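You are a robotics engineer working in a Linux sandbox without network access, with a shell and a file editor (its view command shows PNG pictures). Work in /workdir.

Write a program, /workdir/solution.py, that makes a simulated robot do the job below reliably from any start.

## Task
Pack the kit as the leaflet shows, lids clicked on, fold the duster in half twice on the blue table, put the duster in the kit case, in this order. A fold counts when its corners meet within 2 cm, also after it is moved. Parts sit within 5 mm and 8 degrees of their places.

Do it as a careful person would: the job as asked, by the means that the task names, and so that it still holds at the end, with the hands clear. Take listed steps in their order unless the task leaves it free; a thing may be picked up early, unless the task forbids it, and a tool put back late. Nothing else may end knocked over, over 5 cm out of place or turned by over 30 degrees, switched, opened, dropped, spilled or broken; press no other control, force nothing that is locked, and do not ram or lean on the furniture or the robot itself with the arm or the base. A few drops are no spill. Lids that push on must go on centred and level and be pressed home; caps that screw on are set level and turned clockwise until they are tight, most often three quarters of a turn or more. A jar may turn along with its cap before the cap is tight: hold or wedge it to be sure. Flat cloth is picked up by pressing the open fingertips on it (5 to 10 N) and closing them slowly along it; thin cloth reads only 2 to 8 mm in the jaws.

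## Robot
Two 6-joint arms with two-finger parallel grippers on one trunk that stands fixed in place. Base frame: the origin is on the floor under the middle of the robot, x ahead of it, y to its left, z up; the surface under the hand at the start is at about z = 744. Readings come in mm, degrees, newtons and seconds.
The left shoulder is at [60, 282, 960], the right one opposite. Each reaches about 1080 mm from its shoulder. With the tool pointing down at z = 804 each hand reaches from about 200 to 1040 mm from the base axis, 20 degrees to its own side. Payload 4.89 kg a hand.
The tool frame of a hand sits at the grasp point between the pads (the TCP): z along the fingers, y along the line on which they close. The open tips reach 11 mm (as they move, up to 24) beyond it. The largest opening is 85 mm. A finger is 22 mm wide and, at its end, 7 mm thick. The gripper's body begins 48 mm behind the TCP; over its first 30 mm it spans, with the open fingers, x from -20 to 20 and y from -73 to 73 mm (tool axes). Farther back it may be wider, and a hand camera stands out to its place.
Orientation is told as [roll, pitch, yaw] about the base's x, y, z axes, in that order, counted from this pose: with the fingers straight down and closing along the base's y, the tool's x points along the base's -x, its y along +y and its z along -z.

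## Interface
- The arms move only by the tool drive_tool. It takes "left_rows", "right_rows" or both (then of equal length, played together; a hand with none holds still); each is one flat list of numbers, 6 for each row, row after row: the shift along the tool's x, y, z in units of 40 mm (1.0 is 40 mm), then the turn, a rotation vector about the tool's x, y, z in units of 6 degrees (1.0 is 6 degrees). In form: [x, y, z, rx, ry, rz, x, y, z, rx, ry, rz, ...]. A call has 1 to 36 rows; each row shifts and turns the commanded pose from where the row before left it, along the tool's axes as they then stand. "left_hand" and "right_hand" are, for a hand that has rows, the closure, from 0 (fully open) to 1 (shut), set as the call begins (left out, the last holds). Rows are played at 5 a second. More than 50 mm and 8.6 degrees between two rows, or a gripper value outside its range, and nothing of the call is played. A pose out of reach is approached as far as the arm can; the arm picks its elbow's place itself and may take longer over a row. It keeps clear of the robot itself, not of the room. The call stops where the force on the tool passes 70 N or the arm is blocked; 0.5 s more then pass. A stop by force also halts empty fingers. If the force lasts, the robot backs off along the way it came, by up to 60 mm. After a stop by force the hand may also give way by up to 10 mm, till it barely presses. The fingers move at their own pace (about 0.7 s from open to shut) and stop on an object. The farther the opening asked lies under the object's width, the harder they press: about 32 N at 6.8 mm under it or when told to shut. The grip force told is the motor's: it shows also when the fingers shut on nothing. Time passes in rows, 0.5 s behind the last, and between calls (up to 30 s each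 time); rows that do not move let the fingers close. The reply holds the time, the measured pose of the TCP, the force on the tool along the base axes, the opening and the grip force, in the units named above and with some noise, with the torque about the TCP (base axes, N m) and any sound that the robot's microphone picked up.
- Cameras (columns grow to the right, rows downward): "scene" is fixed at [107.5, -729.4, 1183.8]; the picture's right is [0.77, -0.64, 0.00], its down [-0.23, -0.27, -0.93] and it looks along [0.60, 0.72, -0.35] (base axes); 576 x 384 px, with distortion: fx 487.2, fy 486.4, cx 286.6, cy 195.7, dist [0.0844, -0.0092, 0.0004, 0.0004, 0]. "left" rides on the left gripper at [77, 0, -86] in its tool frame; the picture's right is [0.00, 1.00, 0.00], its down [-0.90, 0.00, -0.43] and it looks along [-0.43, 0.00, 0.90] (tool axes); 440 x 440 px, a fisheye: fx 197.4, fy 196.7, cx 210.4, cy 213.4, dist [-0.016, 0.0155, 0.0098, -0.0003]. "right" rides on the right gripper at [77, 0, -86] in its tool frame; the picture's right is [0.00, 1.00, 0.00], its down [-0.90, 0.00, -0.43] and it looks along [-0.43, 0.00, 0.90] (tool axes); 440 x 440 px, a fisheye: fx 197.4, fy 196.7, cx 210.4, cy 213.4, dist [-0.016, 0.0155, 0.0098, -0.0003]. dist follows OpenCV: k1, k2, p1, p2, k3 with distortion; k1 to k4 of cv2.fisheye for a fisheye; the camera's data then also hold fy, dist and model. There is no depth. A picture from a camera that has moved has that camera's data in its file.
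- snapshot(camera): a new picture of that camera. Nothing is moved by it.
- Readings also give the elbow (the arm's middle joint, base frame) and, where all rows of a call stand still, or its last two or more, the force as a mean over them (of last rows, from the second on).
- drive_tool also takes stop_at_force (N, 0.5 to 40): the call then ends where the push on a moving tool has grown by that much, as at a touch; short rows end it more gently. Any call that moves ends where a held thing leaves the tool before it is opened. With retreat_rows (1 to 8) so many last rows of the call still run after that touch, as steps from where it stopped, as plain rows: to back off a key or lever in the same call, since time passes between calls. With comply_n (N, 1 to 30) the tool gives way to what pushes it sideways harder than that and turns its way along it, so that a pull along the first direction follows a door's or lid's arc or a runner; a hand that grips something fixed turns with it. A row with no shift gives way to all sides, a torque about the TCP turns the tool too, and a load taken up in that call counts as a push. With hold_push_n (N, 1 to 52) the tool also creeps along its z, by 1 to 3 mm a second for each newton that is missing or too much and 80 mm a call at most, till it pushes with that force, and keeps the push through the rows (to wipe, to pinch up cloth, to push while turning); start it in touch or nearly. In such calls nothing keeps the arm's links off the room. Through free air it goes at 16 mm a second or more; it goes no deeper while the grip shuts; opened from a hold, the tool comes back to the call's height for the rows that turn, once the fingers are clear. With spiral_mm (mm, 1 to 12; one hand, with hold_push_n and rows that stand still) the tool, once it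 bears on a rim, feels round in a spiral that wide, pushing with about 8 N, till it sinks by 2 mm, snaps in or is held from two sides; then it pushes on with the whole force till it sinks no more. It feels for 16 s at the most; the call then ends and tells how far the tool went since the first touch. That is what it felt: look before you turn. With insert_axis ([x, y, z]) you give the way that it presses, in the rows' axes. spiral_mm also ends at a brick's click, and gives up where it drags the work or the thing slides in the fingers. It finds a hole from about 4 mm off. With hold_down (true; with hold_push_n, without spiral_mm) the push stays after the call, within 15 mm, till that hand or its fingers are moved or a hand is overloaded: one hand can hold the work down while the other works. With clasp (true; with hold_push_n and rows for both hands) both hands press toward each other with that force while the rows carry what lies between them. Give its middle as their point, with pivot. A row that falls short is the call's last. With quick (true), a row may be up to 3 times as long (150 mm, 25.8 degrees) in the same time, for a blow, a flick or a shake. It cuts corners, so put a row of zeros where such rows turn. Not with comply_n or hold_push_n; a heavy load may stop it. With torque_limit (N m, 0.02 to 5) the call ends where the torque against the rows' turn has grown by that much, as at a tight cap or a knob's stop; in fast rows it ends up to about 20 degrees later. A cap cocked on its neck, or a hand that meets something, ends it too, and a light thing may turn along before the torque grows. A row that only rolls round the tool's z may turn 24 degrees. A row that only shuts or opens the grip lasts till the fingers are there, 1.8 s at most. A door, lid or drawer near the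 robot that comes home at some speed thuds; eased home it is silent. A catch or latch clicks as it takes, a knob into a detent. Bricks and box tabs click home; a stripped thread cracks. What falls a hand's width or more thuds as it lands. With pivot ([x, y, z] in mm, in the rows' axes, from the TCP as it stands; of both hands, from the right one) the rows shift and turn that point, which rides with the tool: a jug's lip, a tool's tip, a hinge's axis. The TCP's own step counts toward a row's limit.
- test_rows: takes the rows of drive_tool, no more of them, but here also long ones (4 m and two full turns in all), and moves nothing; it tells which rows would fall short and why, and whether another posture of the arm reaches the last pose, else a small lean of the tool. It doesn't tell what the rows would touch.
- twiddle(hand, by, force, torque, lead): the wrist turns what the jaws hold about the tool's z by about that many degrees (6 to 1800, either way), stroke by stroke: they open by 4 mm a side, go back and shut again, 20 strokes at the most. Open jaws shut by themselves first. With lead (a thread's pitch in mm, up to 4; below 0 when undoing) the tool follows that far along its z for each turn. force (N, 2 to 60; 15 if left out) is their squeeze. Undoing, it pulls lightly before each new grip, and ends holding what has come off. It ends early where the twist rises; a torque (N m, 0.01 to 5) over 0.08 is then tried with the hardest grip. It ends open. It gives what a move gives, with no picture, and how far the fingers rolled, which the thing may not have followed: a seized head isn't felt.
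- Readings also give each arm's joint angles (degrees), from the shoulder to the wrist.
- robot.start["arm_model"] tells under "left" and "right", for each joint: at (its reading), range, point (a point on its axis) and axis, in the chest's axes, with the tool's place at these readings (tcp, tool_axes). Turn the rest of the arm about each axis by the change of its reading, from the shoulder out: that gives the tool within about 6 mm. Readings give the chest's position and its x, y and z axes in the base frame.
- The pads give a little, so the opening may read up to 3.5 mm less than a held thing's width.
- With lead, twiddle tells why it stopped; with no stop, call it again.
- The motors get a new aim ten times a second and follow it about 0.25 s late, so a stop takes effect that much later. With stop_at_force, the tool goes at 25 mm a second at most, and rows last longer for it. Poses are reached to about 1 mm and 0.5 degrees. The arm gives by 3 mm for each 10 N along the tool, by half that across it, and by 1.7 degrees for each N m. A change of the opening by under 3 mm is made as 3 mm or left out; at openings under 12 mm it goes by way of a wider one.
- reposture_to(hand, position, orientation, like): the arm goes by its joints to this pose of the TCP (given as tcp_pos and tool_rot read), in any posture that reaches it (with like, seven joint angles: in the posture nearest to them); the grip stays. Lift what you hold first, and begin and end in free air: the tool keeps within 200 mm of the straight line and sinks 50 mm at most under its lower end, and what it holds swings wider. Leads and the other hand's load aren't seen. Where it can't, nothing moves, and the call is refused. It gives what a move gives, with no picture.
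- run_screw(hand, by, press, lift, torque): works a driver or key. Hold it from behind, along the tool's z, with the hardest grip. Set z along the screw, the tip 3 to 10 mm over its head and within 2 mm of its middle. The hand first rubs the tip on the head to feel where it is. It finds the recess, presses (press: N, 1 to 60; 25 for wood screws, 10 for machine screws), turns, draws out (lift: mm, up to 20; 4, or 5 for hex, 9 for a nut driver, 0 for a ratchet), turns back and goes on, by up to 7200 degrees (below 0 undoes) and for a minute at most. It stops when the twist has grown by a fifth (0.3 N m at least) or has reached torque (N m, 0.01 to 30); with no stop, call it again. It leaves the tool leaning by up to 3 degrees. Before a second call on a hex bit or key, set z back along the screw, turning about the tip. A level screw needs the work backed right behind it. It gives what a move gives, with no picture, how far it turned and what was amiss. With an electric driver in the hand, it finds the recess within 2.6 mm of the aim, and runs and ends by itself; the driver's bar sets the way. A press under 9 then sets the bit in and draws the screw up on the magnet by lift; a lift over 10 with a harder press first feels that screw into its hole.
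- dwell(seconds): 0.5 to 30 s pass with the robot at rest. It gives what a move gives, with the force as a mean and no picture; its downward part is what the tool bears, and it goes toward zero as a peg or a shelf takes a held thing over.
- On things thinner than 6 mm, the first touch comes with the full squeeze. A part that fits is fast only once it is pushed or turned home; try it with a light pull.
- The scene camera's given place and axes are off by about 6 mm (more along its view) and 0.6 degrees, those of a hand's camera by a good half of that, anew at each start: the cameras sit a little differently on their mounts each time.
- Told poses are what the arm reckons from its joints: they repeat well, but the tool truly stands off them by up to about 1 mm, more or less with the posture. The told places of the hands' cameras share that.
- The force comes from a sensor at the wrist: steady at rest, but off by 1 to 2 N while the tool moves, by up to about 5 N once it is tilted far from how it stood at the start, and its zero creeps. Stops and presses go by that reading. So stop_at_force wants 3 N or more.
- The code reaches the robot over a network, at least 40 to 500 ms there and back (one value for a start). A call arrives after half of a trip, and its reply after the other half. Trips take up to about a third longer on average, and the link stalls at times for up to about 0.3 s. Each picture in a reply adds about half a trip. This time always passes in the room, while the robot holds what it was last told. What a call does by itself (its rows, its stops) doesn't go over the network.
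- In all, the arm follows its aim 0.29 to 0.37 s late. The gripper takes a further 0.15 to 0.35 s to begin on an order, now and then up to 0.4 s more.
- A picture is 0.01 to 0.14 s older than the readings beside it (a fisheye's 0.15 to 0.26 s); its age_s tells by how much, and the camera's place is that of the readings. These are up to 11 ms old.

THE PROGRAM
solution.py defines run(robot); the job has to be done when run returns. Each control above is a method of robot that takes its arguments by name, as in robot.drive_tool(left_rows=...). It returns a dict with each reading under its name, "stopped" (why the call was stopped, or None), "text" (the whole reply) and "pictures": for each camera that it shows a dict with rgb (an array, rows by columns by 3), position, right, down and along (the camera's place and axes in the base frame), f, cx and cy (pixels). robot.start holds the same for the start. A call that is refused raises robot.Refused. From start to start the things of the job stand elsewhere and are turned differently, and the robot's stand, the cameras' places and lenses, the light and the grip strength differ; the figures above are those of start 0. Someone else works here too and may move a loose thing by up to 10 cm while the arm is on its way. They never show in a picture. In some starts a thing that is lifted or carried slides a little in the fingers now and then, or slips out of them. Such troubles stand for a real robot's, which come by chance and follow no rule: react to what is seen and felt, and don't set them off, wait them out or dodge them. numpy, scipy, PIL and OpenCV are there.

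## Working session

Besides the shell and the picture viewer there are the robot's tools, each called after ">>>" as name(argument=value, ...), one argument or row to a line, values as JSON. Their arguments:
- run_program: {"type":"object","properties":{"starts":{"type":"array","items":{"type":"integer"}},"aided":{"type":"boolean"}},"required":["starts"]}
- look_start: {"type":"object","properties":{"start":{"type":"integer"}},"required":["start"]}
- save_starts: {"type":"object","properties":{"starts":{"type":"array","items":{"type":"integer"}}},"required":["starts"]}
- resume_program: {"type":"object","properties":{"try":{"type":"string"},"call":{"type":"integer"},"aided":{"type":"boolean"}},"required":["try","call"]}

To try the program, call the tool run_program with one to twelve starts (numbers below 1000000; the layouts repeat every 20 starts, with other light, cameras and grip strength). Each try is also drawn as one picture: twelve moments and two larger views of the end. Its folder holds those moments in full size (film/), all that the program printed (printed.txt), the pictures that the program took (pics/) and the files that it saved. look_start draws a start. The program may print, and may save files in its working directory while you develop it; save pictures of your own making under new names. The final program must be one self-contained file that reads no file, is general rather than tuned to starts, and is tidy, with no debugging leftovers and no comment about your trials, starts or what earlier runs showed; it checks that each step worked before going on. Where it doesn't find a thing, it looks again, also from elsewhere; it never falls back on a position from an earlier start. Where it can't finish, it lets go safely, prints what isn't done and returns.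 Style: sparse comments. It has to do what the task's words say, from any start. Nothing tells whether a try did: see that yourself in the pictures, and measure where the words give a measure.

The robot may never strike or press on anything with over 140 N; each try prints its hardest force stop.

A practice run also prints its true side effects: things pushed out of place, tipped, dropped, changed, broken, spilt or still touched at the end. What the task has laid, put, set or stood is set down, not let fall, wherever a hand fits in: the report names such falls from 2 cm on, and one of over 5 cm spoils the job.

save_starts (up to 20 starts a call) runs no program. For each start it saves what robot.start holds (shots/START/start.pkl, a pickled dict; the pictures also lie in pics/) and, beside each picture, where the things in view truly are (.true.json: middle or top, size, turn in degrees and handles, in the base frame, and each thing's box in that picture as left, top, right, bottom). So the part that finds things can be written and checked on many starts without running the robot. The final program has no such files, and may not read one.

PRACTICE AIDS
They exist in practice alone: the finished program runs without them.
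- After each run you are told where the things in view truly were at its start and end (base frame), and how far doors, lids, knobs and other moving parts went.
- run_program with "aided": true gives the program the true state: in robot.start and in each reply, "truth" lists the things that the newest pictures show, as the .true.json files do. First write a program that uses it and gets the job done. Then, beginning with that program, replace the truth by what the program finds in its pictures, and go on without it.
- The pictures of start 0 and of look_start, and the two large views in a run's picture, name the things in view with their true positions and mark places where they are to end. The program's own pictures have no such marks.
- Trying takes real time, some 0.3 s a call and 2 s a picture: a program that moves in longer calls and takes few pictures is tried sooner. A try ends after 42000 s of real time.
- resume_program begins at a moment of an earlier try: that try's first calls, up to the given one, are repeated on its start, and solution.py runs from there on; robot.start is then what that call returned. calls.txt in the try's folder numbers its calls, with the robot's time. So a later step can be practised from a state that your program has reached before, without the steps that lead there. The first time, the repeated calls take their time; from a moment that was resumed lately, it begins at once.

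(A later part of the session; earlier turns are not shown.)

```bash
cd /workdir && cat dev/src/4_room.py dev/src/5_pack.py
```

```text
class Room:
    """Where the table, the case and the loose parts are."""

    def __init__(self, rig):
        self.rig, self.z, self.size = rig, 744.0, 1.0
        self.spots, self.packed = {}, []
        views = [rig.view(hand, rig.robot.start["pictures"][hand]) for hand in HANDS]
        for v in views:
            v.camera.learn_tint([v])
        self.find_table(views)

    def on_table(self, depth, sideways):
        return self.front + depth * self.inward + sideways * left_of(self.inward)

    def table_coordinates(self, xy):
        return (xy[..., :2] - self.front) @ np.stack([self.inward, left_of(self.inward)], 1)

    def in_case(self, *local):
        return self.case[:2] + spin(0, 0, self.case[2])[:2, :2] @ vec(*local) * self.size

    def case_coordinates(self, xy):
        return (xy[..., :2] - self.case[:2]) @ spin(0, 0, self.case[2])[:2, :2]

    def gap_to_case(self, xy):
        return norm(np.maximum(abs(self.case_coordinates(xy)) - CASE.half * self.size, 0))

    def obstacles(self, but=None):
        """Points of all that stands on the table, with their heights over it."""
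        points = [at_height(self.cells[self.yellow][::3], 50.0), at_height(self.cells[self.gap_to_back < 0][::23], 80.0),
                  at_height(self.cells[self.gap_to_case(self.cells) == 0][::5], DECK * self.size)]
        for part in PARTS.values():
            spot = self.spots.get(part.name)
            if part.name in self.packed:
                spot = Spot(self.in_case(part.along, ROW), self.case[2], 0, part.seat * self.size)
            if spot and part is not but:
                points.append(part.shape.cloud(self.size, spot.yaw, spot.tilt)[::4] + vec(spot.xy, spot.floor))
        return np.vstack(points)

    def find_table(self, views):
        points = grid((100, -1100), (1500, 1100), 4)
        blue = mean_seen(mosaic(views, "table", at_height(points, self.z))) > 0.5
        top = largest(ndimage.binary_opening(blue, iterations=3))
        if top.sum() < 5000:
            raise Trouble("the blue table is not in view")
        centre, sides, angle = cv2.minAreaRect(points[top].astype(np.float32))
        self.inward = toward(wrap(angle, 0, 90))
        self.depth, self.length = sorted(sides)
        self.front = centre - self.inward * self.depth / 2

    def fit_front_edge(self, views):
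        sideways = np.linspace(-0.45, 0.45, 80)[:, None] * self.length
        along = np.tile(vec(left_of(self.inward), 0), (80, 1))

        def model(x):
            points = at_height(self.on_table(x[0] - np.radians(x[1]) * sideways, sideways), self.z)
            return [Outline(v, points, along, "case") for v in views]

        x, share = fit(model, (0, 0), (20, 2), (8, 5, 3, 2))
        if share > 0.4:
            self.front, self.inward = self.on_table(x[0], 0), toward(bearing(self.inward) + x[1])

    def park(self, hand):
        home = vec(430, 640 * SIDE[hand], self.z + 310, 0, 0, 0)
        if norm(self.rig.pose(hand) - home) > 10:
            here = self.rig.pose(hand)
            self.rig.move({hand: [vec(here[:2], max(here[2], self.z + 200), here[3:]), home]})

    def overview(self, attempt=0):
        """Pictures of the whole table, from other places at each attempt."""
        views = []
        for depth, sideways in ((190, 500), (360, 330), (190, 160)):
            depth, sideways = depth - 40 * (attempt % 3), sideways + 60 * (attempt % 2)
            self.rig.travel({hand: vec(self.on_table(depth, sideways * SIDE[hand]), self.z + 270, 0, 0, 0)
                             for hand in HANDS}, grip=85, rest=1)
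            views += [self.rig.view(hand) for hand in HANDS]
        return views

    def wells(self, view, case, size, z):
        """The rims of the wells that are still empty."""
        return [trace(view, p.well, vec(case[:2], z) + spin(0, 0, case[2]) @ vec(p.along, ROW, DECK) * size, case[2], size)
                for p in PARTS.values() if p.well and p.name not in self.packed]

    def calibrate(self, views, reaches):
        """Fits the case, the table's height and the cameras' mounts to the wells and the finger pads."""
        cameras = list(self.rig.cameras.values())

        def model(x):
            cameras[0].error, cameras[1].error = x[5:11], x[11:]
            return [o for v in views for o in self.wells(v, x[:3], x[3] / 100, x[4]) + [pad_outline(v)]]

        x, share = fit(model, vec(self.case, self.size * 100, self.z, *[c.error for c in cameras]),
                       (8, 8, 3, 3, 8) + 2 * (2, 2, 2, 0.4, 0.4, 0.4), reaches)
        self.case, self.size, self.z = x[:3], x[3] / 100, x[4]
        dbg("calibrate", x, share)  #D
        return share

    def survey(self, attempt):
        """Finds the case and, with it, how the cameras sit."""
        views = self.overview(attempt)
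        for camera in self.rig.cameras.values():
            own = [v for v in views if v.camera is camera]
            camera.error = np.zeros(6)
            camera.learn_tint(own)
            find_pads(own)
        found = search_case(views, self.on_table(self.depth / 2, 0), self.z + DECK, np.arange(0.9, 1.28, 0.04))
        self.size = found[3]
        self.case = max((vec(found[:2], found[2] + turn) for turn in (0, 90, 180, 270)), key=lambda case: fit(
            lambda x: [o for v in views for o in self.wells(v, x[:3], x[3] / 100, x[4])],
            vec(case, self.size * 100, self.z), (8, 8, 3, 3, 8), (6, 4, 2.5))[1])
        hand = self.packer = min(HANDS, key=lambda h: distance(h, self.case))
        self.calibrate(views, (6, 4, 2.5, 1.5))
        self.park(OTHER[hand])
        row, close = self.in_case(0, ROW - 20), []
        for turn in (-75, 0, 75):
            self.rig.move({hand: vec(row, self.z + 140, bearing(self.inward) + turn, 0, 0)}, rest=1)
            close.append(self.rig.view(hand))
        if self.calibrate(views + close, (5, 3, 2, 1.5, 1.5)) < 0.6 or not self.track_case(close):
            raise Trouble("the wells of the case were not found")
        self.find_table(views)
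        self.fit_front_edge(views)
        self.find_parts(views)

    def track_case(self, views, reaches=(6, 4, 2.5, 1.5)):
        def model(x):
            return [o for v in views for o in self.wells(v, x, self.size, self.z)
                    + [trace(v, CASE, vec(x[:2], self.z), x[2], self.size)]]

        case, share = fit(model, self.case, (4, 4, 2), reaches)
        dbg("track", case - self.case, share)  #D
        if share > 0.45:
            self.case = case
        return share > 0.45

    def look_again(self, attempt, lost=None):
        views = self.overview(attempt)
        found = search_case(views, self.case[:2], self.z + DECK * self.size, [self.size])
        self.case = vec(found[:2], wrap(found[2], self.case[2], 90))
        self.track_case(views)
        places, found = self.find_parts(views)
        if lost:
            self.find_lost(views, lost, places, found)

    def find_lost(self, views, part, places, found):
        """Looks for a part that may have fallen over, or into the case."""
        local = grid(-CASE.half, CASE.half, 4).reshape(-1, 2)
        inside = self.case[:2] + local @ spin(0, 0, self.case[2])[:2, :2].T * self.size
        taken = np.array([(0, 9999)] + [(PARTS[name].along, ROW) for name in self.packed])
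        deck = (local[:, 1] > TRAY[1] + TRAY_HALF[1]) & (cdist(local, taken).min(1) > 28)
        tray = (abs(local - TRAY) < TRAY_HALF - 8).all(1)
        options = [match for tilt in ([0] if part.shape is LID else [0, 90])
                   for where, floor in ((places, 0.0), (inside[tray], TRAY_FLOOR), (inside[deck], DECK - 2))
                   for match in matches(views, part, where, self.z, self.size, tilt, floor * self.size)]
        options = [(spot, score) for spot, score in options if score > 0.36 and not any(
            name != part.name and norm(other.xy - spot.xy) < 30 and rival > score for name, (other, rival) in found.items())]
        dbg_lost(self, part, options)  #D
        if not options:
            raise Trouble(f"the {part.name} was not found")
        self.spots[part.name] = max(options, key=lambda o: o[1] - min(o[0].floor / 20, 0.4))[0]

    def find_parts(self, views):
        """Maps the bare table and the duster, and finds the loose parts."""
        cells = grid((0, -self.length / 2), (self.depth, self.length / 2), 3)
        self.cells = self.on_table(cells[..., :1], cells[..., 1:])
        points = at_height(self.cells, self.z)
        blue = mosaic(views, "table", points)
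        self.bare = np.nan_to_num(blue).max(0) > 0.6
        self.yellow = largest((mean_seen(mosaic(views, "yellow", points)) > 0.4) & ~self.bare)
        outside = self.gap_to_case(self.cells) > 6
        thick = ndimage.distance_transform_edt(~self.bare & ~self.yellow & outside) > 14
        self.gap_to_back = 3 * (ndimage.distance_transform_edt(~thick) - 14)
        inside = (cells[..., 0] > 8) & (abs(cells[..., 1]) < self.length / 2 - 30) & (self.gap_to_back > 12)
        loose = [p for p in PARTS.values() if p.name not in self.packed]
        places = self.cells[(mean_seen(blue, unseen=1) < 0.4) & inside & outside]
        found = search_parts(views, loose, places, self.z, self.size)
        self.spots = {name: spot for name, (spot, _) in found.items()}
        dbg_parts(self, views)  #D
        return places, found
class Packer:
    """Puts the parts in their places in the case. Heights of feet are counted from the table."""

    def __init__(self, room):
        self.room, self.rig, self.size = room, room.rig, room.size
        self.holder = None

    def girth(self, part):
        return 2 * part.shape.half[0] * self.size

    def holds(self, hand, part):
        return hand == self.holder and -7.5 < self.rig.width(hand) - self.girth(part) < 7

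    def grasp_pose(self, part, xy, foot, yaw):
        return vec(xy[:2], self.room.z + foot + part.hold * self.size - tip_gain(self.girth(part)), yaw, 0, 0)

    def freest_yaw(self, hand, part, spot):
        """The yaw at which the open hand has most room around the part."""
        ahead, half = heading(hand, spot.xy), min(self.girth(part) + 20, 85) / 2
        yaws = ahead + np.arange(-150, 151, 10) if part.shape.round else wrap(spot.yaw + vec(90, 270), ahead)
        points = self.room.obstacles(part) - vec(spot.xy, spot.floor + part.hold * self.size)
        boxes = [((-11, -half - 9, 0), (11, half + 9, 99)), ((-20, -half - 30, 28), (20, half + 30, 199)),
                 ((-45, -73, 70), (45, 73, 199)), ((-105, -25, 88), (0, 25, 199))]

        def room_at(yaw):
            local = points @ spin(0, 0, yaw)
            gap = min(np.maximum(low - local, local - high).max(1).min() for low, high in boxes)
            return min(gap, 25) - abs(yaw - ahead) / 30 - 99 * (abs(yaw - ahead) > 160)

        return max(yaws, key=room_at)

    def carry(self, hand, part, goal, clearance=20):
        """Takes the held part to the goal by the lowest way."""
        room, start, points = self.room, self.rig.pose(hand), self.room.obstacles(part)
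        radius, hold = norm(part.shape.points[:, :2]).max() * self.size, part.hold * self.size
        ground = self.grasp_pose(part, goal, 0, 0)[2]
        sag = np.clip(part.shape.height * self.size - hold - clearance, 2, 25)  # it may slide in the fingers
        t = np.linspace(0, 1, 3 + int(max(norm(goal[:2] - start[:2]) / 20, abs(goal[3] - start[3]) / 7)))[:, None]
        ways = []
        for bend in np.arange(-180, 181, 45):
            way = start + (goal - start) * t
            way[:, :2] += left_of(unit(goal[:2] - start[:2])) * bend * 4 * t * (1 - t)
            headroom = np.interp(cdist(way[:, :2], points[:, :2]), vec(radius + 22, radius + 34, 90, 112, 125),
                                 vec(-sag, hold + 30, hold + 70, hold + 88, 250))
            foot = np.maximum(points[:, 2] - headroom, 0).max(1) + clearance
            way[:, 2] = ground + foot
            astray = (np.maximum(90 - room.table_coordinates(way)[:, 0], 0) + np.maximum(distance(hand, way) - 890, 0)
                      + np.maximum(330 - distance(hand, way), 0))
            ways.append((norm(np.diff(way[:, :2], axis=0)) @ (foot + astray)[1:], way))
        way = min(ways, key=lambda w: w[0])[1]
        way[-1, 2] = max(way[-1, 2], goal[2])
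        self.rig.move({hand: way}, step=28, rest=1)
        if not self.holds(hand, part):
            raise Trouble(f"the {part.name} slipped from the fingers")

    def sight(self, hand, part, spot, within):
        """Checks in a new picture that the part is still there, and tells exactly where."""
        view, z = self.rig.view(hand), self.room.z
        places = spot.xy + grid((-within, -within), (within, within), 2).reshape(-1, 2)
        options = []
        for tilt in (0,) if part.shape is LID else (0, 90):
            match, score = best_match([view], part, places, z, self.size, tilt, spot.floor)
            place, share = fit_solid(view, part.shape, vec(match.xy, z + spot.floor), match.yaw, self.size, tilt)
            options.append((match, place, score, share))
            if share > 0.6:
                break
        spot, place, score, share = max(options, key=lambda o: o[2] + o[3] - o[0].tilt / 450)
        dbg_pick(self.room, hand, part, place, score, share, within)  #D
        if score < 0.4:
            raise Trouble(f"the {part.name} is not where it was")
        return spot._replace(xy=place[:2], yaw=place[2]) if share > 0.4 else spot

    def pick(self, hand, part):
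        rig, room = self.rig, self.room
        room.park(OTHER[hand])
        spot, here = room.spots[part.name], rig.pose(hand)
        yaw = self.freest_yaw(hand, part, spot)
        over = vec(spot.xy + 60 * toward(yaw), room.z + 125 * self.size, yaw, 0, 0)
        rig.move({hand: [vec(here[:2], max(here[2], over[2]), here[3:]), over]}, grip=self.girth(part) + 20, rest=1)
        spot = room.spots[part.name] = self.sight(hand, part, spot, 20)
        if spot.tilt:
            self.stand_up(hand, part, spot)
            raise Trouble(f"the {part.name} had fallen over")
        grasp = self.grasp_pose(part, spot.xy, spot.floor, yaw if part.shape.round else wrap(spot.yaw + 90, yaw, 180))
        top = room.z + spot.floor + part.shape.height * self.size
        rig.move({hand: [vec(grasp[:2], over[2], grasp[3:]), vec(grasp[:2], top + 10, grasp[3:])]}, step=35, rest=1)
        if norm(self.sight(hand, part, spot, 14).xy - spot.xy) > 10 + spot.floor:
            raise Trouble(f"the {part.name} has been moved")
        self.seize(hand, part, grasp)

    def seize(self, hand, part, grasp, short=3):
        if self.rig.move({hand: grasp}, step=5, stop_at_force=6) and self.rig.pose(hand)[2] > grasp[2] + short:
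            raise Trouble(f"the fingers met something at the {part.name}")
        self.rig.stay([hand], 1, grip=self.girth(part) - 10)
        self.holder = hand
        if not self.holds(hand, part):
            raise Trouble(f"the fingers missed the {part.name}")

    def lower(self, hand, goal):
        """Goes down till the touch; tells how far above the goal it came."""
        self.rig.move({hand: goal - vec(0, 0, 8, 0, 0, 0)}, step=3, stop_at_force=4)
        return self.rig.pose(hand)[2] - goal[2]

    def let_go(self, hand, part):
        self.rig.stay([hand], 1, grip=self.girth(part) + 9)
        self.holder = None
        self.rig.shift([hand], UP * ((part.shape.height - part.hold) * self.size + 18), step=20)

    def free_place(self, hand, part, near, clearance=85):
        """Bare table that both this hand and the packing hand reach."""
        room = self.room
        cells = room.cells[::4, ::4].reshape(-1, 2)
        free = np.minimum(ndimage.distance_transform_edt(np.pad(room.bare, 1))[1:-1:4, 1:-1:4].ravel() * 3,
                          cdist(cells, self.room.obstacles(part)[:, :2]).min(1))
        far = np.maximum(np.maximum(distance(hand, cells), distance(room.packer, cells)), 1230 - cells[:, 0])
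        return cells[(np.minimum(free, clearance) - np.maximum(far, 850) - norm(cells - near) / 50).argmax()]

    def set_down(self, hand, part, clearance=20):
        xy = self.free_place(hand, part, self.rig.pose(hand)[:2])
        yaw = (heading(hand, xy) + heading(self.room.packer, xy)) / 2
        self.carry(hand, part, self.grasp_pose(part, xy, 0, yaw), clearance)
        self.lower(hand, self.grasp_pose(part, xy, 0, yaw))
        self.let_go(hand, part)
        self.room.spots[part.name] = Spot(xy, yaw + 90, 0, 0.0)

    def stand_up(self, hand, part, spot):
        """Takes a lying part with the fingers leaning toward its foot, and sets it down turned upright."""
        rig, room = self.rig, self.room
        ahead, height = heading(hand, spot.xy), part.shape.height * self.size
        yaw, hold = np.clip(wrap(spot.yaw + 180, ahead), ahead - 168, ahead + 168), max(0.4 * height, 13)
        grasp = vec(spot.xy + toward(yaw) * (height / 2 - hold), room.z + spot.floor + 7, yaw, 30 * toward(yaw))
        rig.move({hand: [grasp + vec(0, 0, 120, 0, 0, 0), grasp + vec(0, 0, 60, 0, 0, 0)]}, rest=1)
        self.seize(hand, part, grasp, short=12)
        xy = self.free_place(hand, part, room.on_table(150, 0), 140)
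        yaw = heading(hand, xy) + 90 * SIDE[hand]
        goal = vec(xy, room.z + hold, yaw, -60 * toward(yaw))
        rig.move({hand: [grasp + vec(0, 0, 110, 0, 0, 0), goal + vec(0, 0, 90, 0, 0, 0), goal + vec(0, 0, 30, 0, 0, 0)]},
                 step=25)
        self.lower(hand, goal - vec(0, 0, 10, 0, 0, 0))
        rig.stay([hand], 1, grip=self.girth(part) + 20)
        self.holder = None
        rig.shift([hand], -70 * rig.tool(hand)[1][:, 2], step=15)
        rig.move({hand: [rig.pose(hand) + vec(0, 0, 120, 0, 0, 0), vec(xy, room.z + 200, yaw, 0, 0)]})

    def put(self, hand, part):
        rig, room = self.rig, self.room
        xy, seat = room.in_case(part.along, ROW), part.seat * self.size
        yaw = wrap(room.case[2] + (0 if part.shape.round else 90), heading(hand, xy), 180)
        self.carry(hand, part, self.grasp_pose(part, xy, seat + 34, yaw))
        half, foot = part.shape.half[::-1] * self.size + 2, TIP - tip_gain(self.girth(part)) + part.hold * self.size
        view = rig.view(hand, held=[(vec(-half, foot - part.shape.height * self.size - 2), vec(half, foot + 2))])
        if not room.track_case([view]):
            raise Trouble("the case is not where it was")
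        goal = self.grasp_pose(part, room.in_case(part.along, ROW), seat, wrap(room.case[2], yaw, 90))
        dbg_put(room, hand, part, goal, foot)  #D
        rig.move({hand: vec(goal[:2], min(rig.pose(hand)[2], goal[2] + 24 + part.shape.height / 3), goal[3:])}, step=15, rest=1)
        high = self.lower(hand, goal)
        dbg("high", part.name, high)  #D
        for radius in (3, 6):
            if 3.5 < high < 15 * self.size:
                rig.stay([hand], 3, hold_push_n=10, spiral_mm=radius)
                high, before = rig.pose(hand)[2] - goal[2], high
                dbg("spiral", part.name, rig.pose(hand)[:3] - goal[:3])  #D
                if high < before - 3:
                    break
        if not -6 < high < 10:
            raise Trouble(f"the {part.name} does not go in")
        self.let_go(hand, part)
        self.press(hand, part)

    def press(self, hand, part):
        """Feels with shut fingertips that the part is down, and clicks a lid on."""
        rig, pose = self.rig, self.rig.pose(hand)
        top = vec(pose[:2], self.room.z + (part.seat + part.shape.height) * self.size, pose[3], 0, 0)
        rig.stay([hand], 1, grip=0)
        high = self.lower(hand, top)
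        home = abs(high) < 3 and not part.on
        dbg("top", part.name, high)  #D
        if part.on and abs(high) < 4:
            for force in (35, 52):
                rig.stay([hand], 8, hold_push_n=force)
                home = "snap" in rig.now["text"] or "click" in rig.now["text"]
                dbg("pressed", part.name, force, rig.pose(hand)[:3] - top[:3], home)  #D
                if home:
                    break
            home = home or rig.pose(hand)[2] - top[2] < 0.8
        rig.shift([hand], UP * (15 + 0.46 * rig.force(hand)[2]), step=15)
        if not home:
            rig.stay([hand], 1, grip=self.girth(part) + 16)
            self.seize(hand, part, self.grasp_pose(part, top, part.seat * self.size + high, top[3]))
            raise Trouble(f"the {part.name} is not home")

    def recover(self, part):
        """Sets down what a hand still holds and takes the hands up."""
        for hand in HANDS:
            if self.holds(hand, part):
                self.set_down(hand, part, 45)
        self.rig.rise(HANDS, self.room.z + 200)

    def pack(self, part):
        room, hand = self.room, self.room.packer
        for attempt in range(9):
            try:
                if attempt:
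                    self.recover(part)
                    room.look_again(attempt, part)
                if part.name not in room.spots:
                    raise Trouble(f"the {part.name} was not found")
                own, other = (distance(h, room.spots[part.name].xy) for h in (hand, OTHER[hand]))
                if own > max(890, other) or other < 300:
                    self.pick(OTHER[hand], part)
                    self.set_down(OTHER[hand], part)
                self.pick(hand, part)
                self.put(hand, part)
                room.packed.append(part.name)
                return
            except Trouble as trouble:
                reason = trouble
                dbg("TROUBLE", part.name, trouble)  #D
                pass  #D
        self.recover(part)
        raise reason
```

```bash
cd /workdir && cat dev/src/8_dbg.py dev/src/9_run.py dev/exp.py dev/build.py dev/tops.py dev/dry.py dev/pstat.py dev/ed.py
```

```text
import pickle, time
np.set_printoptions(precision=2, suppress=True, linewidth=260)
NAMES = {'black jar': 'black cream jar', 'brown jar': 'brown cream jar', 'black lid': 'black jar lid', 'brown lid': 'brown jar lid', 'brush': 'suede brush', 'bottle': 'cleaner bottle', 'cap': 'bottle cap'}
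TRUTH, SHOTS = {}, []
RNG = np.random.default_rng()
INJECT = {}
def dbg(*a):
    with open("log.txt", "a") as f: print(*[round(float(x), 2) if isinstance(x, (float, np.floating)) else x for x in a], file=f)
class Spy:
    def __init__(s, robot):
        s.robot, s.start, s.Refused, s.last = robot, robot.start, robot.Refused, robot.start; s.note(robot.start)
        if all(h in (robot.start.get('pictures') or {}) for h in HANDS):
            for h in HANDS: s.shot(h, robot.start)
        else: s.start = s.last = robot.dwell(seconds=0.5)
    def note(s, r):
        for t in r.get('truth') or []: TRUTH[t['name'] + ('_top' if 'top' in t else '')] = t
    def shot(s, h, r):
        SHOTS.append(dict(hand=h, pic=r['pictures'][h], now={k: v for k, v in s.last.items() if k not in ('pictures', 'text', 'truth')}, T=dict(TRUTH), tag=''))
    def snapshot(s, camera):
        r = s.robot.snapshot(camera=camera); s.note(r); s.shot(camera, r); dbg('  #%d' % (len(SHOTS) - 1), camera); return r
    def __getattr__(s, name):
        def call(**k):
            import sys
            if INJECT and sys._getframe(3).f_code.co_name == 'carry' and sys._getframe(4).f_code.co_name == 'put':
                part = sys._getframe(3).f_locals['part']; rows = k['right_rows']; n = len(rows) // 6
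                if n < 36 and n > 3 and INJECT.pop(part.name, 0):
                    cut = 6 * max(1, n - 4 - int(RNG.integers(0, 12))); w = s.last['right_gripper_width']
                    s.robot.drive_tool(right_rows=rows[:cut]); s.robot.drive_tool(right_rows=rows[cut:cut + 18], right_hand=1 - (w + 6) / 85)
                    r = s.last = s.robot.drive_tool(right_rows=[0, 0, -.5, 0, 0, 0] * 3, right_hand=1 - (w - 9) / 85); r['stopped'] = 'injected'; return r
            r = s.last = getattr(s.robot, name)(**k); s.note(r)
            hs = [h for h in HANDS if h + '_rows' in k] or HANDS
            extra = [l[:110] for l in r['text'].split('\n') if not l.startswith(('left_', 'right_', 'chest', 'time', 'truth')) and 'joints allow' not in l]
            dbg('    %.1f' % r['time'], *['%s=%.2f' % (a[:9], b) for a, b in k.items() if 'rows' not in a], *['%s %s %s F%s w%.1f' % (h[0], r[h + '_tcp_pos'], r[h + '_tool_rot'], r[h + '_force'], r[h + '_gripper_width']) for h in hs], *extra)
            return r
        return call
def tag(name, **k): SHOTS and SHOTS[-1].update(tag=name, **k)
def dbg_save():
    pickle.dump(SHOTS, open('shots.pkl', 'wb'))
def state(room): return dict(z=room.z, size=room.size, case=room.case, errors={h: c.error.copy() for h, c in room.rig.cameras.items()}, tints={h: c.tint for h, c in room.rig.cameras.items()}, packed=list(room.packed), front=room.front, inward=room.inward, depth=room.depth, length=room.length)
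def dbg_parts(room, views):
    tag('survey', room=state(room))
    if not TRUTH: return
    c, t = TRUTH['kit case'], TRUTH['blue table_top']; n = toward(wrap(t['yaw'], 0, 90))
    dbg('SURVEY dz', room.z - t['top'][2], 'case', room.case[:2] - c['centre'][:2], wrap(room.case[2] - c['yaw']), 'ds', 100 * room.size - c['size'][0] / 2.48, 'front', room.table_coordinates(vec(t['top'][:2]) - n * t['size'][1] / 2), bearing(room.inward) - bearing(n), room.depth, room.length,
        'parts', [int(norm(room.spots[n].xy - TRUTH[m]['centre'][:2])) if n in room.spots else None for n, m in NAMES.items() if n not in room.packed])
def dbg_lost(room, part, options):
    tag('lost', part=part.name, room=state(room))
    if not TRUTH: return
    t = TRUTH[NAMES[part.name]]
    dbg('LOST', part.name, 'true tilt', t['tilt'], 'foot', t['foot_top_z'][0] - room.z, 'casegap', room.gap_to_case(vec(t['centre'])), [(int(norm(s.xy - t['centre'][:2])), s.tilt, int(s.floor), round(float(c), 2)) for s, c in sorted(options, key=lambda o: -o[1])[:4]])
def dbg_pick(room, hand, part, place, score, share, within):
    tag('pick' if within > 10 else 'near', part=part.name, room=state(room))
    if TRUTH: dbg('PICK' if within > 10 else 'NEAR', hand, part.name, (place[:2] - TRUTH[NAMES[part.name]]['centre'][:2]) @ room.rig.tool(hand)[1][:2, :2], score, share)
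def dbg_put(room, hand, part, goal, foot):
    tag('put', part=part.name, room=state(room))
    if not TRUTH: return
    p, R = room.rig.tool(hand); t = TRUTH[NAMES[part.name]]
    dbg('HELD', part.name, (t['centre'] - p) @ R - UP * (foot - part.shape.height * room.size / 2), t.get('tilt'))
def dbg_done(room, part):
    tag('done', part=part.name, room=state(room))
    if not TRUTH: return
    t = TRUTH[NAMES[part.name]]
    dbg('DONE', part.name, t['centre'] - vec(room.in_case(part.along, ROW), room.z + (part.seat + part.shape.height / 2) * room.size), t.get('tilt'))
TOPS = []
def true_corners(room):
    if 'duster' not in TRUTH: return None
    C = np.array(TRUTH['duster']['own_corners']); return np.c_[room.table_coordinates(C), C[:, 2] - room.z]
def spreads(C): D = cdist(C, C); return ' '.join('%d%d:%d' % (i, j, D[i, j]) for i in range(4) for j in range(i))
def dbg_sheet(f, view, sheet, whole):
    room = f.room; tag('sheet', room=state(room), middle=f.middle, held_line=f.held_line, lane=f.lane)
    c = sheet.middle if sheet else f.middle; G = grid(c - 230, c + 230, 1)[::-1, ::-1]
    im = np.clip(pixels(view.rgb, view.project(at_height(G, room.z + 2))) * 1.2, 0, 255).astype(np.uint8).copy()
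    px = lambda q: (int(round(c[1] + 230 - q[1])), int(round(c[0] + 230 - q[0])))
    for q in (sheet.outline[::3] if sheet else []): cv2.circle(im, px(q), 0, (0, 0, 0), -1)
    if TRUTH:
        for i, q in enumerate(TRUTH['duster']['own_corners']): cv2.circle(im, px(q), 4, (255, 0, 0), 1); cv2.putText(im, str(i), (px(q)[0] + 6, px(q)[1]), 0, .6, (255, 0, 0), 2)
        C = true_corners(room); dbg('SHEET', len(TOPS), whole, int(sheet.area) if sheet else 0, C.round().astype(int).tolist(), spreads(C), TRUTH['duster']['lies_open'])
    TOPS.append((im, px)); cv2.imwrite('top%02d.png' % (len(TOPS) - 1), im[..., ::-1])
def dbg_plan(name, poses):
    im, px = TOPS[-1]; dbg('PLAN', name, *poses.values(), gap_between_arms(poses) if len(poses) > 1 else '')
    for h, p in poses.items(): e = left_of(toward(p[3])) * 18; cv2.line(im, px(p[:2] - e), px(p[:2] + e), (0, 0, 255) if h == 'left' else (255, 0, 255), 3)
    cv2.putText(im, name, (5, 450), 0, .9, (255, 255, 255), 2); cv2.imwrite('top%02d.png' % (len(TOPS) - 1), im[..., ::-1])
def dbg_hang(f, name, value):
    if not TRUTH: return dbg('HANG', name, value)
    f.rig.robot.snapshot(camera='right'); tag('hang'); C = true_corners(f.room)
    dbg('HANG', name, value, 'tip', f.rig.pose('right')[2] - f.room.z, C.round().astype(int).tolist(), spreads(C))
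def resume_room(robot, run):
    import os
    k = int(os.getcwd().split('start')[-1]); SH = pickle.load(open('/workdir/runs/%03d_start%d/shots.pkl' % (run, k), 'rb'))
    st = [s['room'] for s in SH if 'room' in s][-1]; rig = Rig(robot); room = Room.__new__(Room); room.rig, room.packer = rig, 'right'
    for h in HANDS: rig.cameras[h].error, rig.cameras[h].tint = st['errors'][h].copy(), st['tints'][h]
    room.__dict__.update(st); vs = []; T = dict(TRUTH); TRUTH.clear()
    for s in SH[2:8]: rig.now = s['now']; vs.append(rig.view(s['hand'], s['pic']))
    room.find_parts(vs); rig.now = robot.start; TRUTH.update(T); return room
def run(robot):
    robot = Spy(robot)  #D
    try:
        room = Room(Rig(robot))
        room.survey(0)
        packer = Packer(room)
        for part in PARTS.values():
            packer.pack(part)
        Folder(room).finish()
    except Trouble as trouble:
        print("Not done:", trouble)
    finally:  #D
        dbg_save()  #D
def run(robot):
    robot = Spy(robot)
    try:
        room = resume_room(robot, 27); f = Folder(room); rig = room.rig; f.middle = f.place(170)
        f.spread(f.look(240)); f.finish()
    finally:
        dbg_save()
"""build.py [final] [out]: joins src/*.py; lines ending in #D and files named *dbg* are dropped in the final build"""
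import glob, sys, re
final = 'final' in sys.argv
out = []
for f in sorted(glob.glob('/workdir/dev/src/*.py')):
    if final and 'dbg' in f: continue
    if 'exp' in sys.argv and '9_run' in f: f = '/workdir/dev/exp.py'
    t = ''.join(l for l in open(f) if not (final and l.rstrip().endswith('#D')))
    out.append(t.strip('\n'))
text = '\n\n\n'.join(out) + '\n'
compile(text, 'solution.py', 'exec')
open('/workdir/solution.py', 'w').write(text)
print(len(text.split('\n')), 'lines')
"""tops.py RUN [starts] [-s scale] : one row of top views per start"""
import sys,glob,cv2,numpy as np
from sv import save
a=sys.argv[1:]; sc=0.42; cols=10; last=None
for o in ('-s','-c','-l'):
    if o in a:
        i=a.index(o); v=float(a[i+1]); del a[i:i+2]
        if o=='-s': sc=v
        elif o=='-c': cols=int(v)
        else: last=int(v)
run=int(a[0]); ks=a[1:] or sorted((d.split('start')[-1] for d in glob.glob(f'/workdir/runs/{run:03d}_start*')),key=int)
ims=[]
for k in ks:
    fs=sorted(glob.glob(f'/workdir/runs/{run:03d}_start{k}/top*.png'))
    for f in fs[-(last or 0):]:
        im=cv2.resize(cv2.imread(f)[...,::-1],None,fx=sc,fy=sc,interpolation=cv2.INTER_AREA); cv2.putText(im,k+'/'+f[-6:-4],(2,12),0,.45,(255,255,255)); ims.append(im)
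    while fs and len(ims)%cols and not last: ims.append(0*im)
save(ims,cols)
"""dry.py RUN K SHEET.. : runs solution.run on a kinematic stand-in that replays the given 'sheet' pictures (catches exceptions only)"""
import sys, os; sys.path[:0]=['/workdir']
import solution as S; from solution import *
run_,k=int(sys.argv[1]),int(sys.argv[2]); SH=pickle.load(open('/workdir/runs/%03d_start%d/shots.pkl'%(run_,k),'rb'))
sheets=[s for s in SH if s['tag']=='sheet']; seq=[sheets[int(a)] for a in sys.argv[3:]]
d='/tmp/dry_start%d'%k; os.makedirs(d,exist_ok=True); os.chdir(d); open('log.txt','w')
class Fake:
    Refused=RuntimeError
    def __init__(s): s.start=s.r=dict(seq[0]['now'],text='',stopped=None); s.cur=seq[0]
    def dwell(s,**k): return s.r
    def snapshot(s,camera):
        if sys._getframe(3).f_code.co_name=='look' and seq: s.cur=seq.pop(0)
        return dict(pictures={camera:s.cur['pic']},truth=list(s.cur['T'].values()))
    def drive_tool(s,**k):
        r=s.r=dict(s.r,stopped=None,text=''); touch='stop_at_force' in k
        for h in HANDS:
            if h+'_rows' not in k: continue
            rows=np.reshape(k[h+'_rows'],(-1,6)); assert len(rows)<=36 and norm(rows[:,:3]).max()<1.25*(1+2*k.get('quick',0)) and norm(rows[:,3:]).max()<1.433*(1+2*k.get('quick',0)),rows
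            p=vec(r[h+'_tcp_pos']); F=np.diag([-1.,1,-1]); R=Rotation.from_euler('xyz',r[h+'_tool_rot'],degrees=True).as_matrix()@F
            for q in rows[:6 if touch else None]: p=p+R@q[:3]*40; R=R@spin(q[3:]*6)
            r[h+'_tcp_pos']=p.round(1).tolist(); r[h+'_tool_rot']=Rotation.from_matrix(R@F).as_euler('xyz',degrees=True).round(1).tolist()
            if h+'_hand' in k: r[h+'_gripper_width']=max(85*(1-k[h+'_hand']),3.5)
            r[h+'_force']=r[h+'_mean force']=[0,0,k.get('hold_push_n',0)]
        r['time']+=len(rows)/5+.8
        if touch: r.update(stopped='touch',text='as was asked')
        return r
S.run(Fake()); os.system('grep -c . log.txt; grep TROUBLE log.txt | head -5; grep -E "^    [0-9]" log.txt | tail -1 | cut -c1-20')
import glob,re,collections,sys,numpy as np
np.set_printoptions(precision=2,suppress=True,linewidth=200)
D=collections.defaultdict(list)
for f in sorted(glob.glob('/workdir/runs/%03d_*/log.txt'%int(sys.argv[1]))):
    for l in open(f):
        w=l.split()
        if w and w[0] in('PICK','NEAR','HELD','high','spiral','top','pressed','track'):
            part=re.search('jar|lid|brush|bottle|cap|$',l)[0]
            v=[float(x) for x in re.findall(r'-?\d+\.?\d*(?:e-?\d+)?',l.replace('True','1').replace('False','0'))]
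            D[(w[0],part) if w[1]!='left' else (w[0],'left')].append(v)
for k in sorted(D): a=np.array(D[k]); print(*k,len(a),np.median(a,0),a.min(0),a.max(0))
import glob
def sub(n,*pairs):
    f=glob.glob('/workdir/dev/src/%s*.py'%n)[0]; t=open(f).read()
    for a,b in pairs:
        assert a in t,(f,a); t=t.replace(a,b)
    open(f,'w').write(t)
def cut(n,a,b,new):
    f=glob.glob('/workdir/dev/src/%s*.py'%n)[0]; t=open(f).read(); i=t.index(a); j=t.index(b,i) if b else len(t)
    open(f,'w').write(t[:i]+new+t[j:])
```

```bash
cd /workdir && sed -i 's/max(85\*(1-k\[h+._hand.\]),3.5)/max(85*(1-k[h+"_hand"]),5.5)/' dev/dry.py && grep -n '5.5' dev/dry.py && grep -E "^(SHEET|PLAN|SHAPE)" runs/027_start54/log.txt | cut -c1-200; cat dev/src/2_vision.py
```

```text
22:            if h+'_hand' in k: r[h+'_gripper_width']=max(85*(1-k[h+"_hand"]),5.5)
SHEET 0 False 16055 [[274, 310, 17], [316, 284, 3], [362, 220, 15], [393, 383, 3]] 10:51 20:125 21:79 30:139 31:125 32:165 0.22
SHEET 1 False 15310 [[274, 310, 17], [316, 284, 3], [362, 220, 15], [393, 383, 3]] 10:51 20:125 21:79 30:139 31:125 32:165 0.22
SHEET 2 False 12401 [[274, 310, 17], [316, 284, 3], [362, 220, 15], [393, 383, 3]] 10:51 20:125 21:79 30:139 31:125 32:165 0.22
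SHEET 3 True 17205 [[274, 310, 17], [316, 284, 3], [362, 220, 15], [393, 383, 3]] 10:51 20:125 21:79 30:139 31:125 32:165 0.22
SHAPE 0 [128.94 164.33 169.66 137.29] [0.32 0.46 0.54 0.53] [33.69 36.45 15.18 11.36] 0.77
PLAN draw [817.6  234.95 734.48 -39.75   0.     0.  ] 
SHEET 4 True 37214 [[43, 127, 3], [201, 145, 13], [142, 230, 14], [111, 393, 3]] 10:159 20:143 21:103 30:274 31:264 32:166 0.44
SHAPE 0 [160.79 252.43 163.34 257.55] [0.55 0.56 0.44 0.84] [ 2.35 23.42 40.9  20.79] 0.9
PLAN spread [472.46 176.9  734.48 -92.08  -0.19  -5.35] [466.57  15.01 734.48  87.92   0.19   5.35] 91.71
SHEET 5 True 38948 [[36, 126, 3], [201, 145, 13], [142, 230, 14], [98, 394, 3]] 10:166 20:148 21:103 30:274 31:268 32:169 0.47
SHAPE 0 [176.05 237.84 166.2  255.28] [0.47 0.58 0.4  0.84] [ 9.11  3.09 46.39 10.69] 0.93
PLAN spread [ 585.8    32.58  734.48 -171.6   -14.62   -2.16] [462.49  14.38 734.48   8.4   14.62   2.16] 64.06
SHEET 6 True 40734 [[37, 123, 3], [203, 135, 6], [147, 224, 12], [98, 394, 3]] 10:166 20:149 21:105 30:277 31:278 32:176 0.48
SHAPE 0 [182.54 244.37 179.88 257.46] [0.51 0.45 0.37 0.76] [12.09  4.48 58.47  8.69] 0.91
PLAN spread [ 588.71   26.88  734.48 -173.01  -14.47   -1.77] [463.05  11.48 734.48   6.99  14.47   1.77] 63.1
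SHEET 7 True 42801 [[36, 120, 3], [202, 134, 3], [156, 223, 7], [97, 394, 3]] 10:166 20:158 21:99 30:280 31:279 32:180 0.49
SHAPE 0 [183.58 255.21 192.39 256.6 ] [0.57 0.29 0.34 0.84] [ 7.93 10.02 68.8   9.14] 0.91
PLAN spread [471.5  198.92 734.48 -94.02  -0.17  -2.42] [458.1    8.41 734.48  85.98   0.17   2.42] 93.51
SHEET 8 False 76356 [[7, 13, 3], [294, 50, 3], [279, 307, 3], [34, 292, 3]] 10:288 20:400 21:257 30:280 31:355 32:245 0.89
SHEET 9 True 75934 [[7, 13, 3], [294, 50, 3], [279, 307, 3], [34, 292, 3]] 10:288 20:400 21:257 30:280 31:355 32:245 0.89
SHAPE 0 [295.44 275.59 262.8  296.93] [0.87 0.77 0.71 0.39] [10.51 14.04  3.75 28.92] 0.95
PLAN spread [ 625.01  -82.53  734.48 -174.55   -2.23   -0.21] [ 433.12 -100.84  734.48    5.45    2.23    0.21] 25.84
SHEET 10 True 67830 [[358, 10, 4], [332, 251, 3], [161, 297, 3], [64, 45, 8]] 10:242 20:347 21:176 30:296 31:338 32:269 0.78
SHAPE 0 [293.56 252.31 283.19 263.15] [1.01 0.79 0.23 0.76] [ 4.21  5.78  5.71 50.51] 0.92
PLAN spread [485.73 -73.26 734.48  -5.86   0.    -0.  ] [ 747.65 -100.12  734.48  174.14   -0.      0.  ] 53.32
SHEET 11 False 81594 [[11, -16, 3], [284, 15, 3], [298, 278, 3], [20, 275, 3]] 10:275 20:410 21:263 30:291 31:370 32:278 0.95
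SHEET 12 True 81002 [[11, -16, 3], [284, 15, 3], [298, 278, 3], [20, 275, 3]] 10:275 20:410 21:263 30:291 31:370 32:278 0.95
SHAPE 0 [282.24 289.1  280.77 292.71] [0.8  0.84 1.01 1.01] [ 2.64 17.28  3.31  1.78] 0.99
PLAN fold [559.32 130.9  734.48 -89.91   0.    -0.  ] [ 559.71 -132.    734.48   90.09   -0.      0.  ] 142.9
SHEET 13 True 44223 [[166, -25, 14], [157, 1, 4], [165, 274, 4], [171, 270, 16]] 10:29 20:299 21:273 30:295 31:269 32:13 0.5
SHAPE 1 [145.15 301.46 148.68 303.71] [1.02 0.84 1.02 1.  ] [0.95 5.67 7.92 0.82] 0.99
PLAN fold [452.53  -4.3  734.48  -0.6   16.37  -0.17] [561.61  -5.44 734.48 179.4  -16.37   0.17] 58.77
SHEET 14 True 23608 [[184, 70, 3], [143, 89, 6], [186, 80, 14], [185, 78, 14]] 10:44 20:14 21:44 30:13 31:43 32:2 0.26
SHAPE 2 [156.83 155.5  156.   148.88] [1.01 1.02 1.01 0.99] [9.11 4.46 2.96 6.03] 0.99
PLAN stow [447.45  -2.1  734.48  94.71  19.93   1.64] 
SHEET 15 True 29402 [[404, -361, 8], [303, -362, 9], [284, -384, 7], [406, -447, 8]] 10:101 20:122 21:29 30:86 31:133 32:137 0.32
SHAPE 2 [174.57 227.41 130.32 256.68] [0.49 0.54 0.55 0.24] [68.83 28.24 19.86 14.07] 0.81
def pixels(image, uv, blend=cv2.INTER_LINEAR):
    flat = np.resize(uv.astype(np.float32), (uv.size // 2048 + 1, 1024, 2))
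    out = cv2.remap(image, flat, None, blend)
    return out.reshape(-1, *image.shape[2:])[:uv.size // 2].reshape(uv.shape[:-1] + image.shape[2:])


class Camera:
    """What is learnt about a hand's camera: the error of its mount and the table's tint in it."""

    def __init__(self):
        self.error = np.zeros(6)
        self.tint = None

    def learn_tint(self, views):
        chroma = np.vstack([v.chroma[20:230:3, 60:360:3].reshape(-1, 2) for v in views])
        blue = chroma[(chroma[:, 0] < -0.1) & (chroma[:, 1] < 0.12)]
        if len(blue) < 300:
            raise Trouble("the blue table is not in view")
        self.tint = np.median(blue, 0)
        for v in views:
            v.colours = None


class View:
    """A fisheye picture, with the pose of the tool and the boxes on it that block the sight."""

    def __init__(self, picture, camera, tool, boxes):
        self.rgb = np.asarray(picture["rgb"], np.float32)
        self.grey = self.rgb.mean(2)
        self.blue = 120 * (self.rgb[..., 2] - self.rgb[..., 0]) / (self.grey + 6)
        self.camera, self.tool, self.boxes = camera, tool, boxes
        u, _, vt = np.linalg.svd(np.array([picture[k] for k in ("right", "down", "along")], float).T)
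        self.told = vec(picture["position"]), u @ vt
        self.focal, self.centre = vec(picture["f"], picture["fy"]), vec(picture["cx"], picture["cy"])
        self.lens = vec(vec(picture["dist"])[::-1], 1)
        self.log = np.log(cv2.GaussianBlur(self.rgb, (0, 0), 0.7) + 6)
        r, g, b = self.log.transpose(2, 0, 1)
        self.chroma, self.light = np.dstack([r - b, g - (r + b) / 2]), g
        self.colours = None

    @property
    def eye(self):
        return self.told[0] + self.told[1] @ self.camera.error[:3]

    def project(self, points):
        q = (points - self.eye) @ self.told[1] @ spin(self.camera.error[3:])
        off = norm(q[..., :2]) + 1e-9
        angle = np.minimum(np.arctan2(off, q[..., 2]), 1.5)
        return q[..., :2] * (angle * np.polyval(self.lens, angle ** 2) / off)[..., None] * self.focal + self.centre

    def sees(self, points):
        seen = norm(self.project(points) - self.centre) < 207
        eye = (self.eye - self.tool[0]) @ self.tool[1]
        ray = (points - self.eye) @ self.tool[1] + 1e-9
        for low, high in self.boxes:
            a, b = (low - eye) / ray, (high - eye) / ray
            seen &= np.minimum(a, b).max(-1) > np.minimum(np.maximum(a, b).min(-1), 1)
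        return seen

    def colour(self, name, points):
        """How much the points look like the named colour, from 0 to 1."""
        if self.colours is None:
            warm, green = (self.chroma - self.camera.tint).transpose(2, 0, 1)
            table = ramp(abs(warm), 0.2, 0.09) * ramp(abs(green), 0.14, 0.07)
            light = self.light - np.median(self.light[table >= min(0.9, table.max())])
            grey = ramp(warm, 0.09, 0.2) * ramp(warm, 0.7, 0.5) * ramp(green, 0.2, 0.12)
            brown = ramp(warm, 0.38, 0.58) * ramp(green, 0.27, 0.18)
            white = grey * ramp(light, -0.35, 0.15)
            teal = ramp(green, 0.07, 0.16) * ramp(warm, 0.4, 0.2)
            self.colours = {
                "table": table * ramp(light, -1.2, -0.8), "grey": grey, "white": white,
                "black": grey * ramp(light, 0.55, -0.2), "brown": brown * ramp(light, 1.2, -0.2),
                "wood": brown * ramp(light, -1.2, -0.05), "bottle": np.maximum(teal, 0.6 * white),
                "yellow": ramp(warm, 0.45, 0.85) * ramp(green, 0.08, 0.22)}
        return pixels(self.colours[name].astype(np.float32), self.project(points))

    def edges(self, points, tangents, kind, reach):
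        """The strongest edge across an outline at each point: its pixel, normal and weight."""
        uv = self.project(points)
        along = unit(self.project(points + tangents / 2) - uv)
        normal = left_of(along)
        steps = np.arange(-reach - 1.25, reach + 1.3, 0.25)
        line = uv[:, None] + normal[:, None] * steps[:, None]
        image = {"hole": self.grey, "pad": self.grey, "case": self.blue, "part": self.rgb}[kind]
        profile = sum(pixels(image, line + k * along[:, None], cv2.INTER_CUBIC) for k in (-1, 0, 1))
        slope = ndimage.gaussian_filter1d(profile, 2.4, axis=1, order=1, mode="nearest") * 4 / 3
        slope = norm(slope) / 1.7 if kind == "part" else slope
        best = slope[:, 5:-5].argmax(1) + 5
        a, b, c = (slope[np.arange(len(uv)), best + k] for k in (-1, 0, 1))
        shift = steps[best] + np.clip((a - c) / np.minimum(a - 2 * b + c, -1e-9), -1, 1) / 8
        return uv + normal * shift[:, None], normal, ramp(b, 1, 6) * (b >= np.maximum(a, c))


Outline = namedtuple("Outline", "view points tangents kind")


def silhouette(cloud, eye, count):
    """The shadow that an eye's rays cast of a cloud on the plane z = 0: its points and normals."""
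    flat = eye[:2] + (cloud[:, :2] - eye[:2]) * eye[2] / (eye[2] - cloud[:, 2:])
    hull = flat[cv2.convexHull(flat.astype(np.float32), returnPoints=False).ravel()]
    centre, rays = (hull.min(0) + hull.max(0)) / 2, toward(np.arange(count) * 360 / count)
    normal = left_of(unit(hull - np.roll(hull, -1, 0)))
    nearness = rays @ normal.T / (((hull - centre) * normal).sum(1) + 1e-9)
    return at_height(centre + rays / nearness.max(1)[:, None], 0), at_height(normal[nearness.argmax(1)], 0)


def trace(view, shape, foot, yaw, size, tilt=0):
    points, normals = silhouette(shape.cloud(size, yaw, tilt), view.eye - foot, 48)
    return Outline(view, foot + points, np.cross(UP, normals), shape.kind)


def fit(model, guess, spread, reaches=(4, 2.5, 1.5)):
    """Moves model(x), a list of outlines, onto the pictures' edges. Gives x and the share that fits."""
    guess, spread = vec(guess), vec(spread)
    x = guess.copy()
    for reach in reaches:
        outlines = model(x)
        seen = vec(*[o.view.sees(o.points) | (o.kind == "pad") for o in outlines])
        found = [o.view.edges(o.points, o.tangents, o.kind, reach) for o in outlines]
        edge, normal, weight = (np.concatenate(column) for column in zip(*found))

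        def gaps(at):
            return ((np.vstack([o.view.project(o.points) for o in model(at)]) - edge) * normal).sum(1)

        start = gaps(x)
        slopes = np.stack([(gaps(x + d) - start) * 100 for d in np.eye(len(x)) / 100], 1)
        step, prior = 0 * x, 0.3 / spread ** 2
        for tolerance in reach / vec(1.5, 2, 3, 4, 5, 5):
            w = seen * weight / (1 + ((start + slopes @ step) / tolerance) ** 2) ** 2
            step = np.linalg.solve(slopes.T * w @ slopes + np.diag(prior), prior * (guess - x) - slopes.T * w @ start)
        x = x + step
    return x, (seen * weight * (abs(gaps(x)) < 0.8)).sum() / max(seen.sum(), 0.3 * len(seen))


def fit_solid(view, shape, foot, yaw, size, tilt):
    """Place and yaw of a solid, and the share of its outline that fits."""
    x, share = fit(lambda x: [trace(view, shape, vec(x[:2], foot[2]), x[2], x[3] / 100, tilt)],
                   vec(foot[:2], yaw, size * 100), (10, 10, 10, 0.5))
    return x[:3], share


def pad_outline(view):
    """The silhouette of the open fingers' pads."""
    points, tangents = [], []
    for side in (-1, 1):
        corners = np.array([[9.55, 49.1, 8.3], [9.55, 42.1, 8.3], [-9.55, 42.1, 8.3], [-9.55, 42.1, -24]]) * (1, side, 1)
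        for a, b in zip(corners, corners[1:]):
            points += [a + (b - a) * t for t in np.linspace(0.25, 0.75, 12)]
            tangents += [unit(b - a) * side] * 12
    tcp, axes = view.tool
    return Outline(view, tcp + np.array(points) @ axes.T, np.array(tangents) @ axes.T, "pad")


def find_pads(views):
    """Shifts the camera on its mount until the fingers are where its pictures have them."""
    view, points, tangents, _ = pad_outline(views[0])
    grey = np.mean([v.grey for v in views], 0)
    normal = left_of(unit(view.project(points + tangents) - view.project(points)))
    shifts = grid((-10, -12, -15), (10, 12, 15), 1.25).reshape(-1, 3)
    uv = view.project(points - (shifts @ view.told[1].T)[:, None])
    contrast = np.clip(pixels(grey, uv + 1.5 * normal) - pixels(grey, uv - 1.5 * normal), -25, 25)
    view.camera.error[:3] += shifts[contrast.mean(1).argmax()]


def mosaic(views, colour, points):
    """A colour's strength at the points in each view, NaN where the view does not see them."""
    return np.array([np.where(v.sees(points), v.colour(colour, points), np.nan) for v in views])


def mean_seen(values, axis=0, unseen=0.0):
    count = np.isfinite(values).sum(axis)
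    return np.where(count > 0, np.nansum(values, axis) / np.maximum(count, 1), unseen)


def search_case(views, middle, z, sizes):
    """The grey rectangle with table all round it: place, yaw (but for quarter turns) and size."""
    step = 5
    points = at_height(grid(middle - 750, middle + 750, step), z)
    image = mean_seen(mosaic(views, "grey", points) - mosaic(views, "table", points)).astype(np.float32)
    best = (-np.inf,)
    for yaw in range(0, 180, 3):
        places = (points[..., :2] - middle) @ spin(0, 0, yaw)[:2, :2].T
        turned = pixels(image, (places[..., ::-1] + 750) / step)
        for size in sizes:
            boxes = [2 * np.round(CASE.half[::-1] * size / step - 0.5).astype(int) + 1 + k for k in (-6, 0, 6)]
            inner, edge, outer = (cv2.boxFilter(turned, -1, tuple(map(int, b)), normalize=False) for b in boxes)
            score = (2 * edge - inner - outer) / (boxes[2].prod() - boxes[0].prod())
            best = max(best, (score.max(), *(middle + places.reshape(-1, 2)[score.argmax()]), yaw, size))
    if best[0] < 0.4:
        raise Trouble("the case is not in view")
    return vec(best[1:])


Spot = namedtuple("Spot", "xy yaw tilt floor")  # floor: height over the table of what it rests on


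def likeness(views, colour, cloud, feet, on_table):
    """How well a solid at each of the feet explains the views: its colour inside, another one around it."""
    scores, weights = [], []
    for v in views:
        eye = v.eye - feet.mean(0)
        points, normals = silhouette(cloud, eye, 24)
        rim, ring = (feet[:, None] + points + k * normals * (1.5 + norm(eye) / 130) for k in (-1, 1))
        inside = mosaic([v], colour, np.hstack([rim, feet[:, None] + (points[::2] + points.mean(0)) / 2]))[0]
        if on_table:
            around = 0.7 * mosaic([v], colour, ring)[0] + 0.3 * (1 - v.colour("table", ring))
            scores.append(mean_seen(inside, 1) - mean_seen(around, 1))
        else:
            step = abs(pixels(v.log, v.project(rim)) - pixels(v.log, v.project(ring))).max(-1)
            scores.append(np.sqrt(mean_seen(inside, 1)) * mean_seen(np.where(v.sees(ring), np.tanh(4 * step), np.nan), 1))
        weights.append((np.isfinite(inside).mean(1) > 0.8) / norm(eye) ** 4)
    return (np.array(scores) * weights).sum(0) / (np.sum(weights, 0) + 1e-20)


def best_match(views, part, places, z, size, tilt=0, floor=0.0):
    """The part's likeliest spot among the places, and how likely it is."""
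    views = sorted(views, key=lambda v: norm(v.eye[:2] - places[0]))[:4]
    yaws = range(0, 360, 15) if tilt else [0] if part.shape.round else range(0, 180, 10)
    scores = np.array([likeness(views, part.colour, part.shape.cloud(size, yaw, tilt), at_height(places, z + floor),
                                floor == 0) for yaw in yaws])
    turn, place = np.unravel_index(scores.argmax(), scores.shape)
    return Spot(places[place], yaws[turn], tilt, floor), scores.max()


def matches(views, part, places, z, size, tilt=0, floor=0.0):
    """The best match in each patch of places that have the part's colour, the best one first."""
    height = part.shape.cloud(size, 0, tilt)[:, 2].max()
    column = at_height(places, z + floor)[:, None] + UP * height * vec(0.1, 0.4, 0.7)[:, None]
    likely = places[mean_seen(mosaic(views, part.colour, column)).mean(1) > 0.25]
    patch = np.unique(likely // 80, axis=0, return_inverse=True)[1].ravel()
    found = [best_match(views, part, likely[patch == n], z, size, tilt, floor) for n in set(patch)]
    return sorted(found, key=lambda f: -f[1])


def search_parts(views, parts, places, z, size):
    """Finds the upright parts among the places, no two at the same one."""
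    sites, best = [], {}
    for row, part in enumerate(parts):
        for spot, score in matches(views, part, places, z, size):
            site = next((i for i, s in enumerate(sites) if norm(s - spot.xy) < 30), len(sites))
            if site == len(sites):
                sites.append(spot.xy)
            best.setdefault((row, site), (spot, score))
    gain = np.zeros((len(parts), len(sites)))
    for key, (_, score) in best.items():
        gain[key] = score * (score > 0.35)
    return {parts[r].name: best[r, s] for r, s in zip(*linear_sum_assignment(-gain ** 2)) if gain[r, s]}
```

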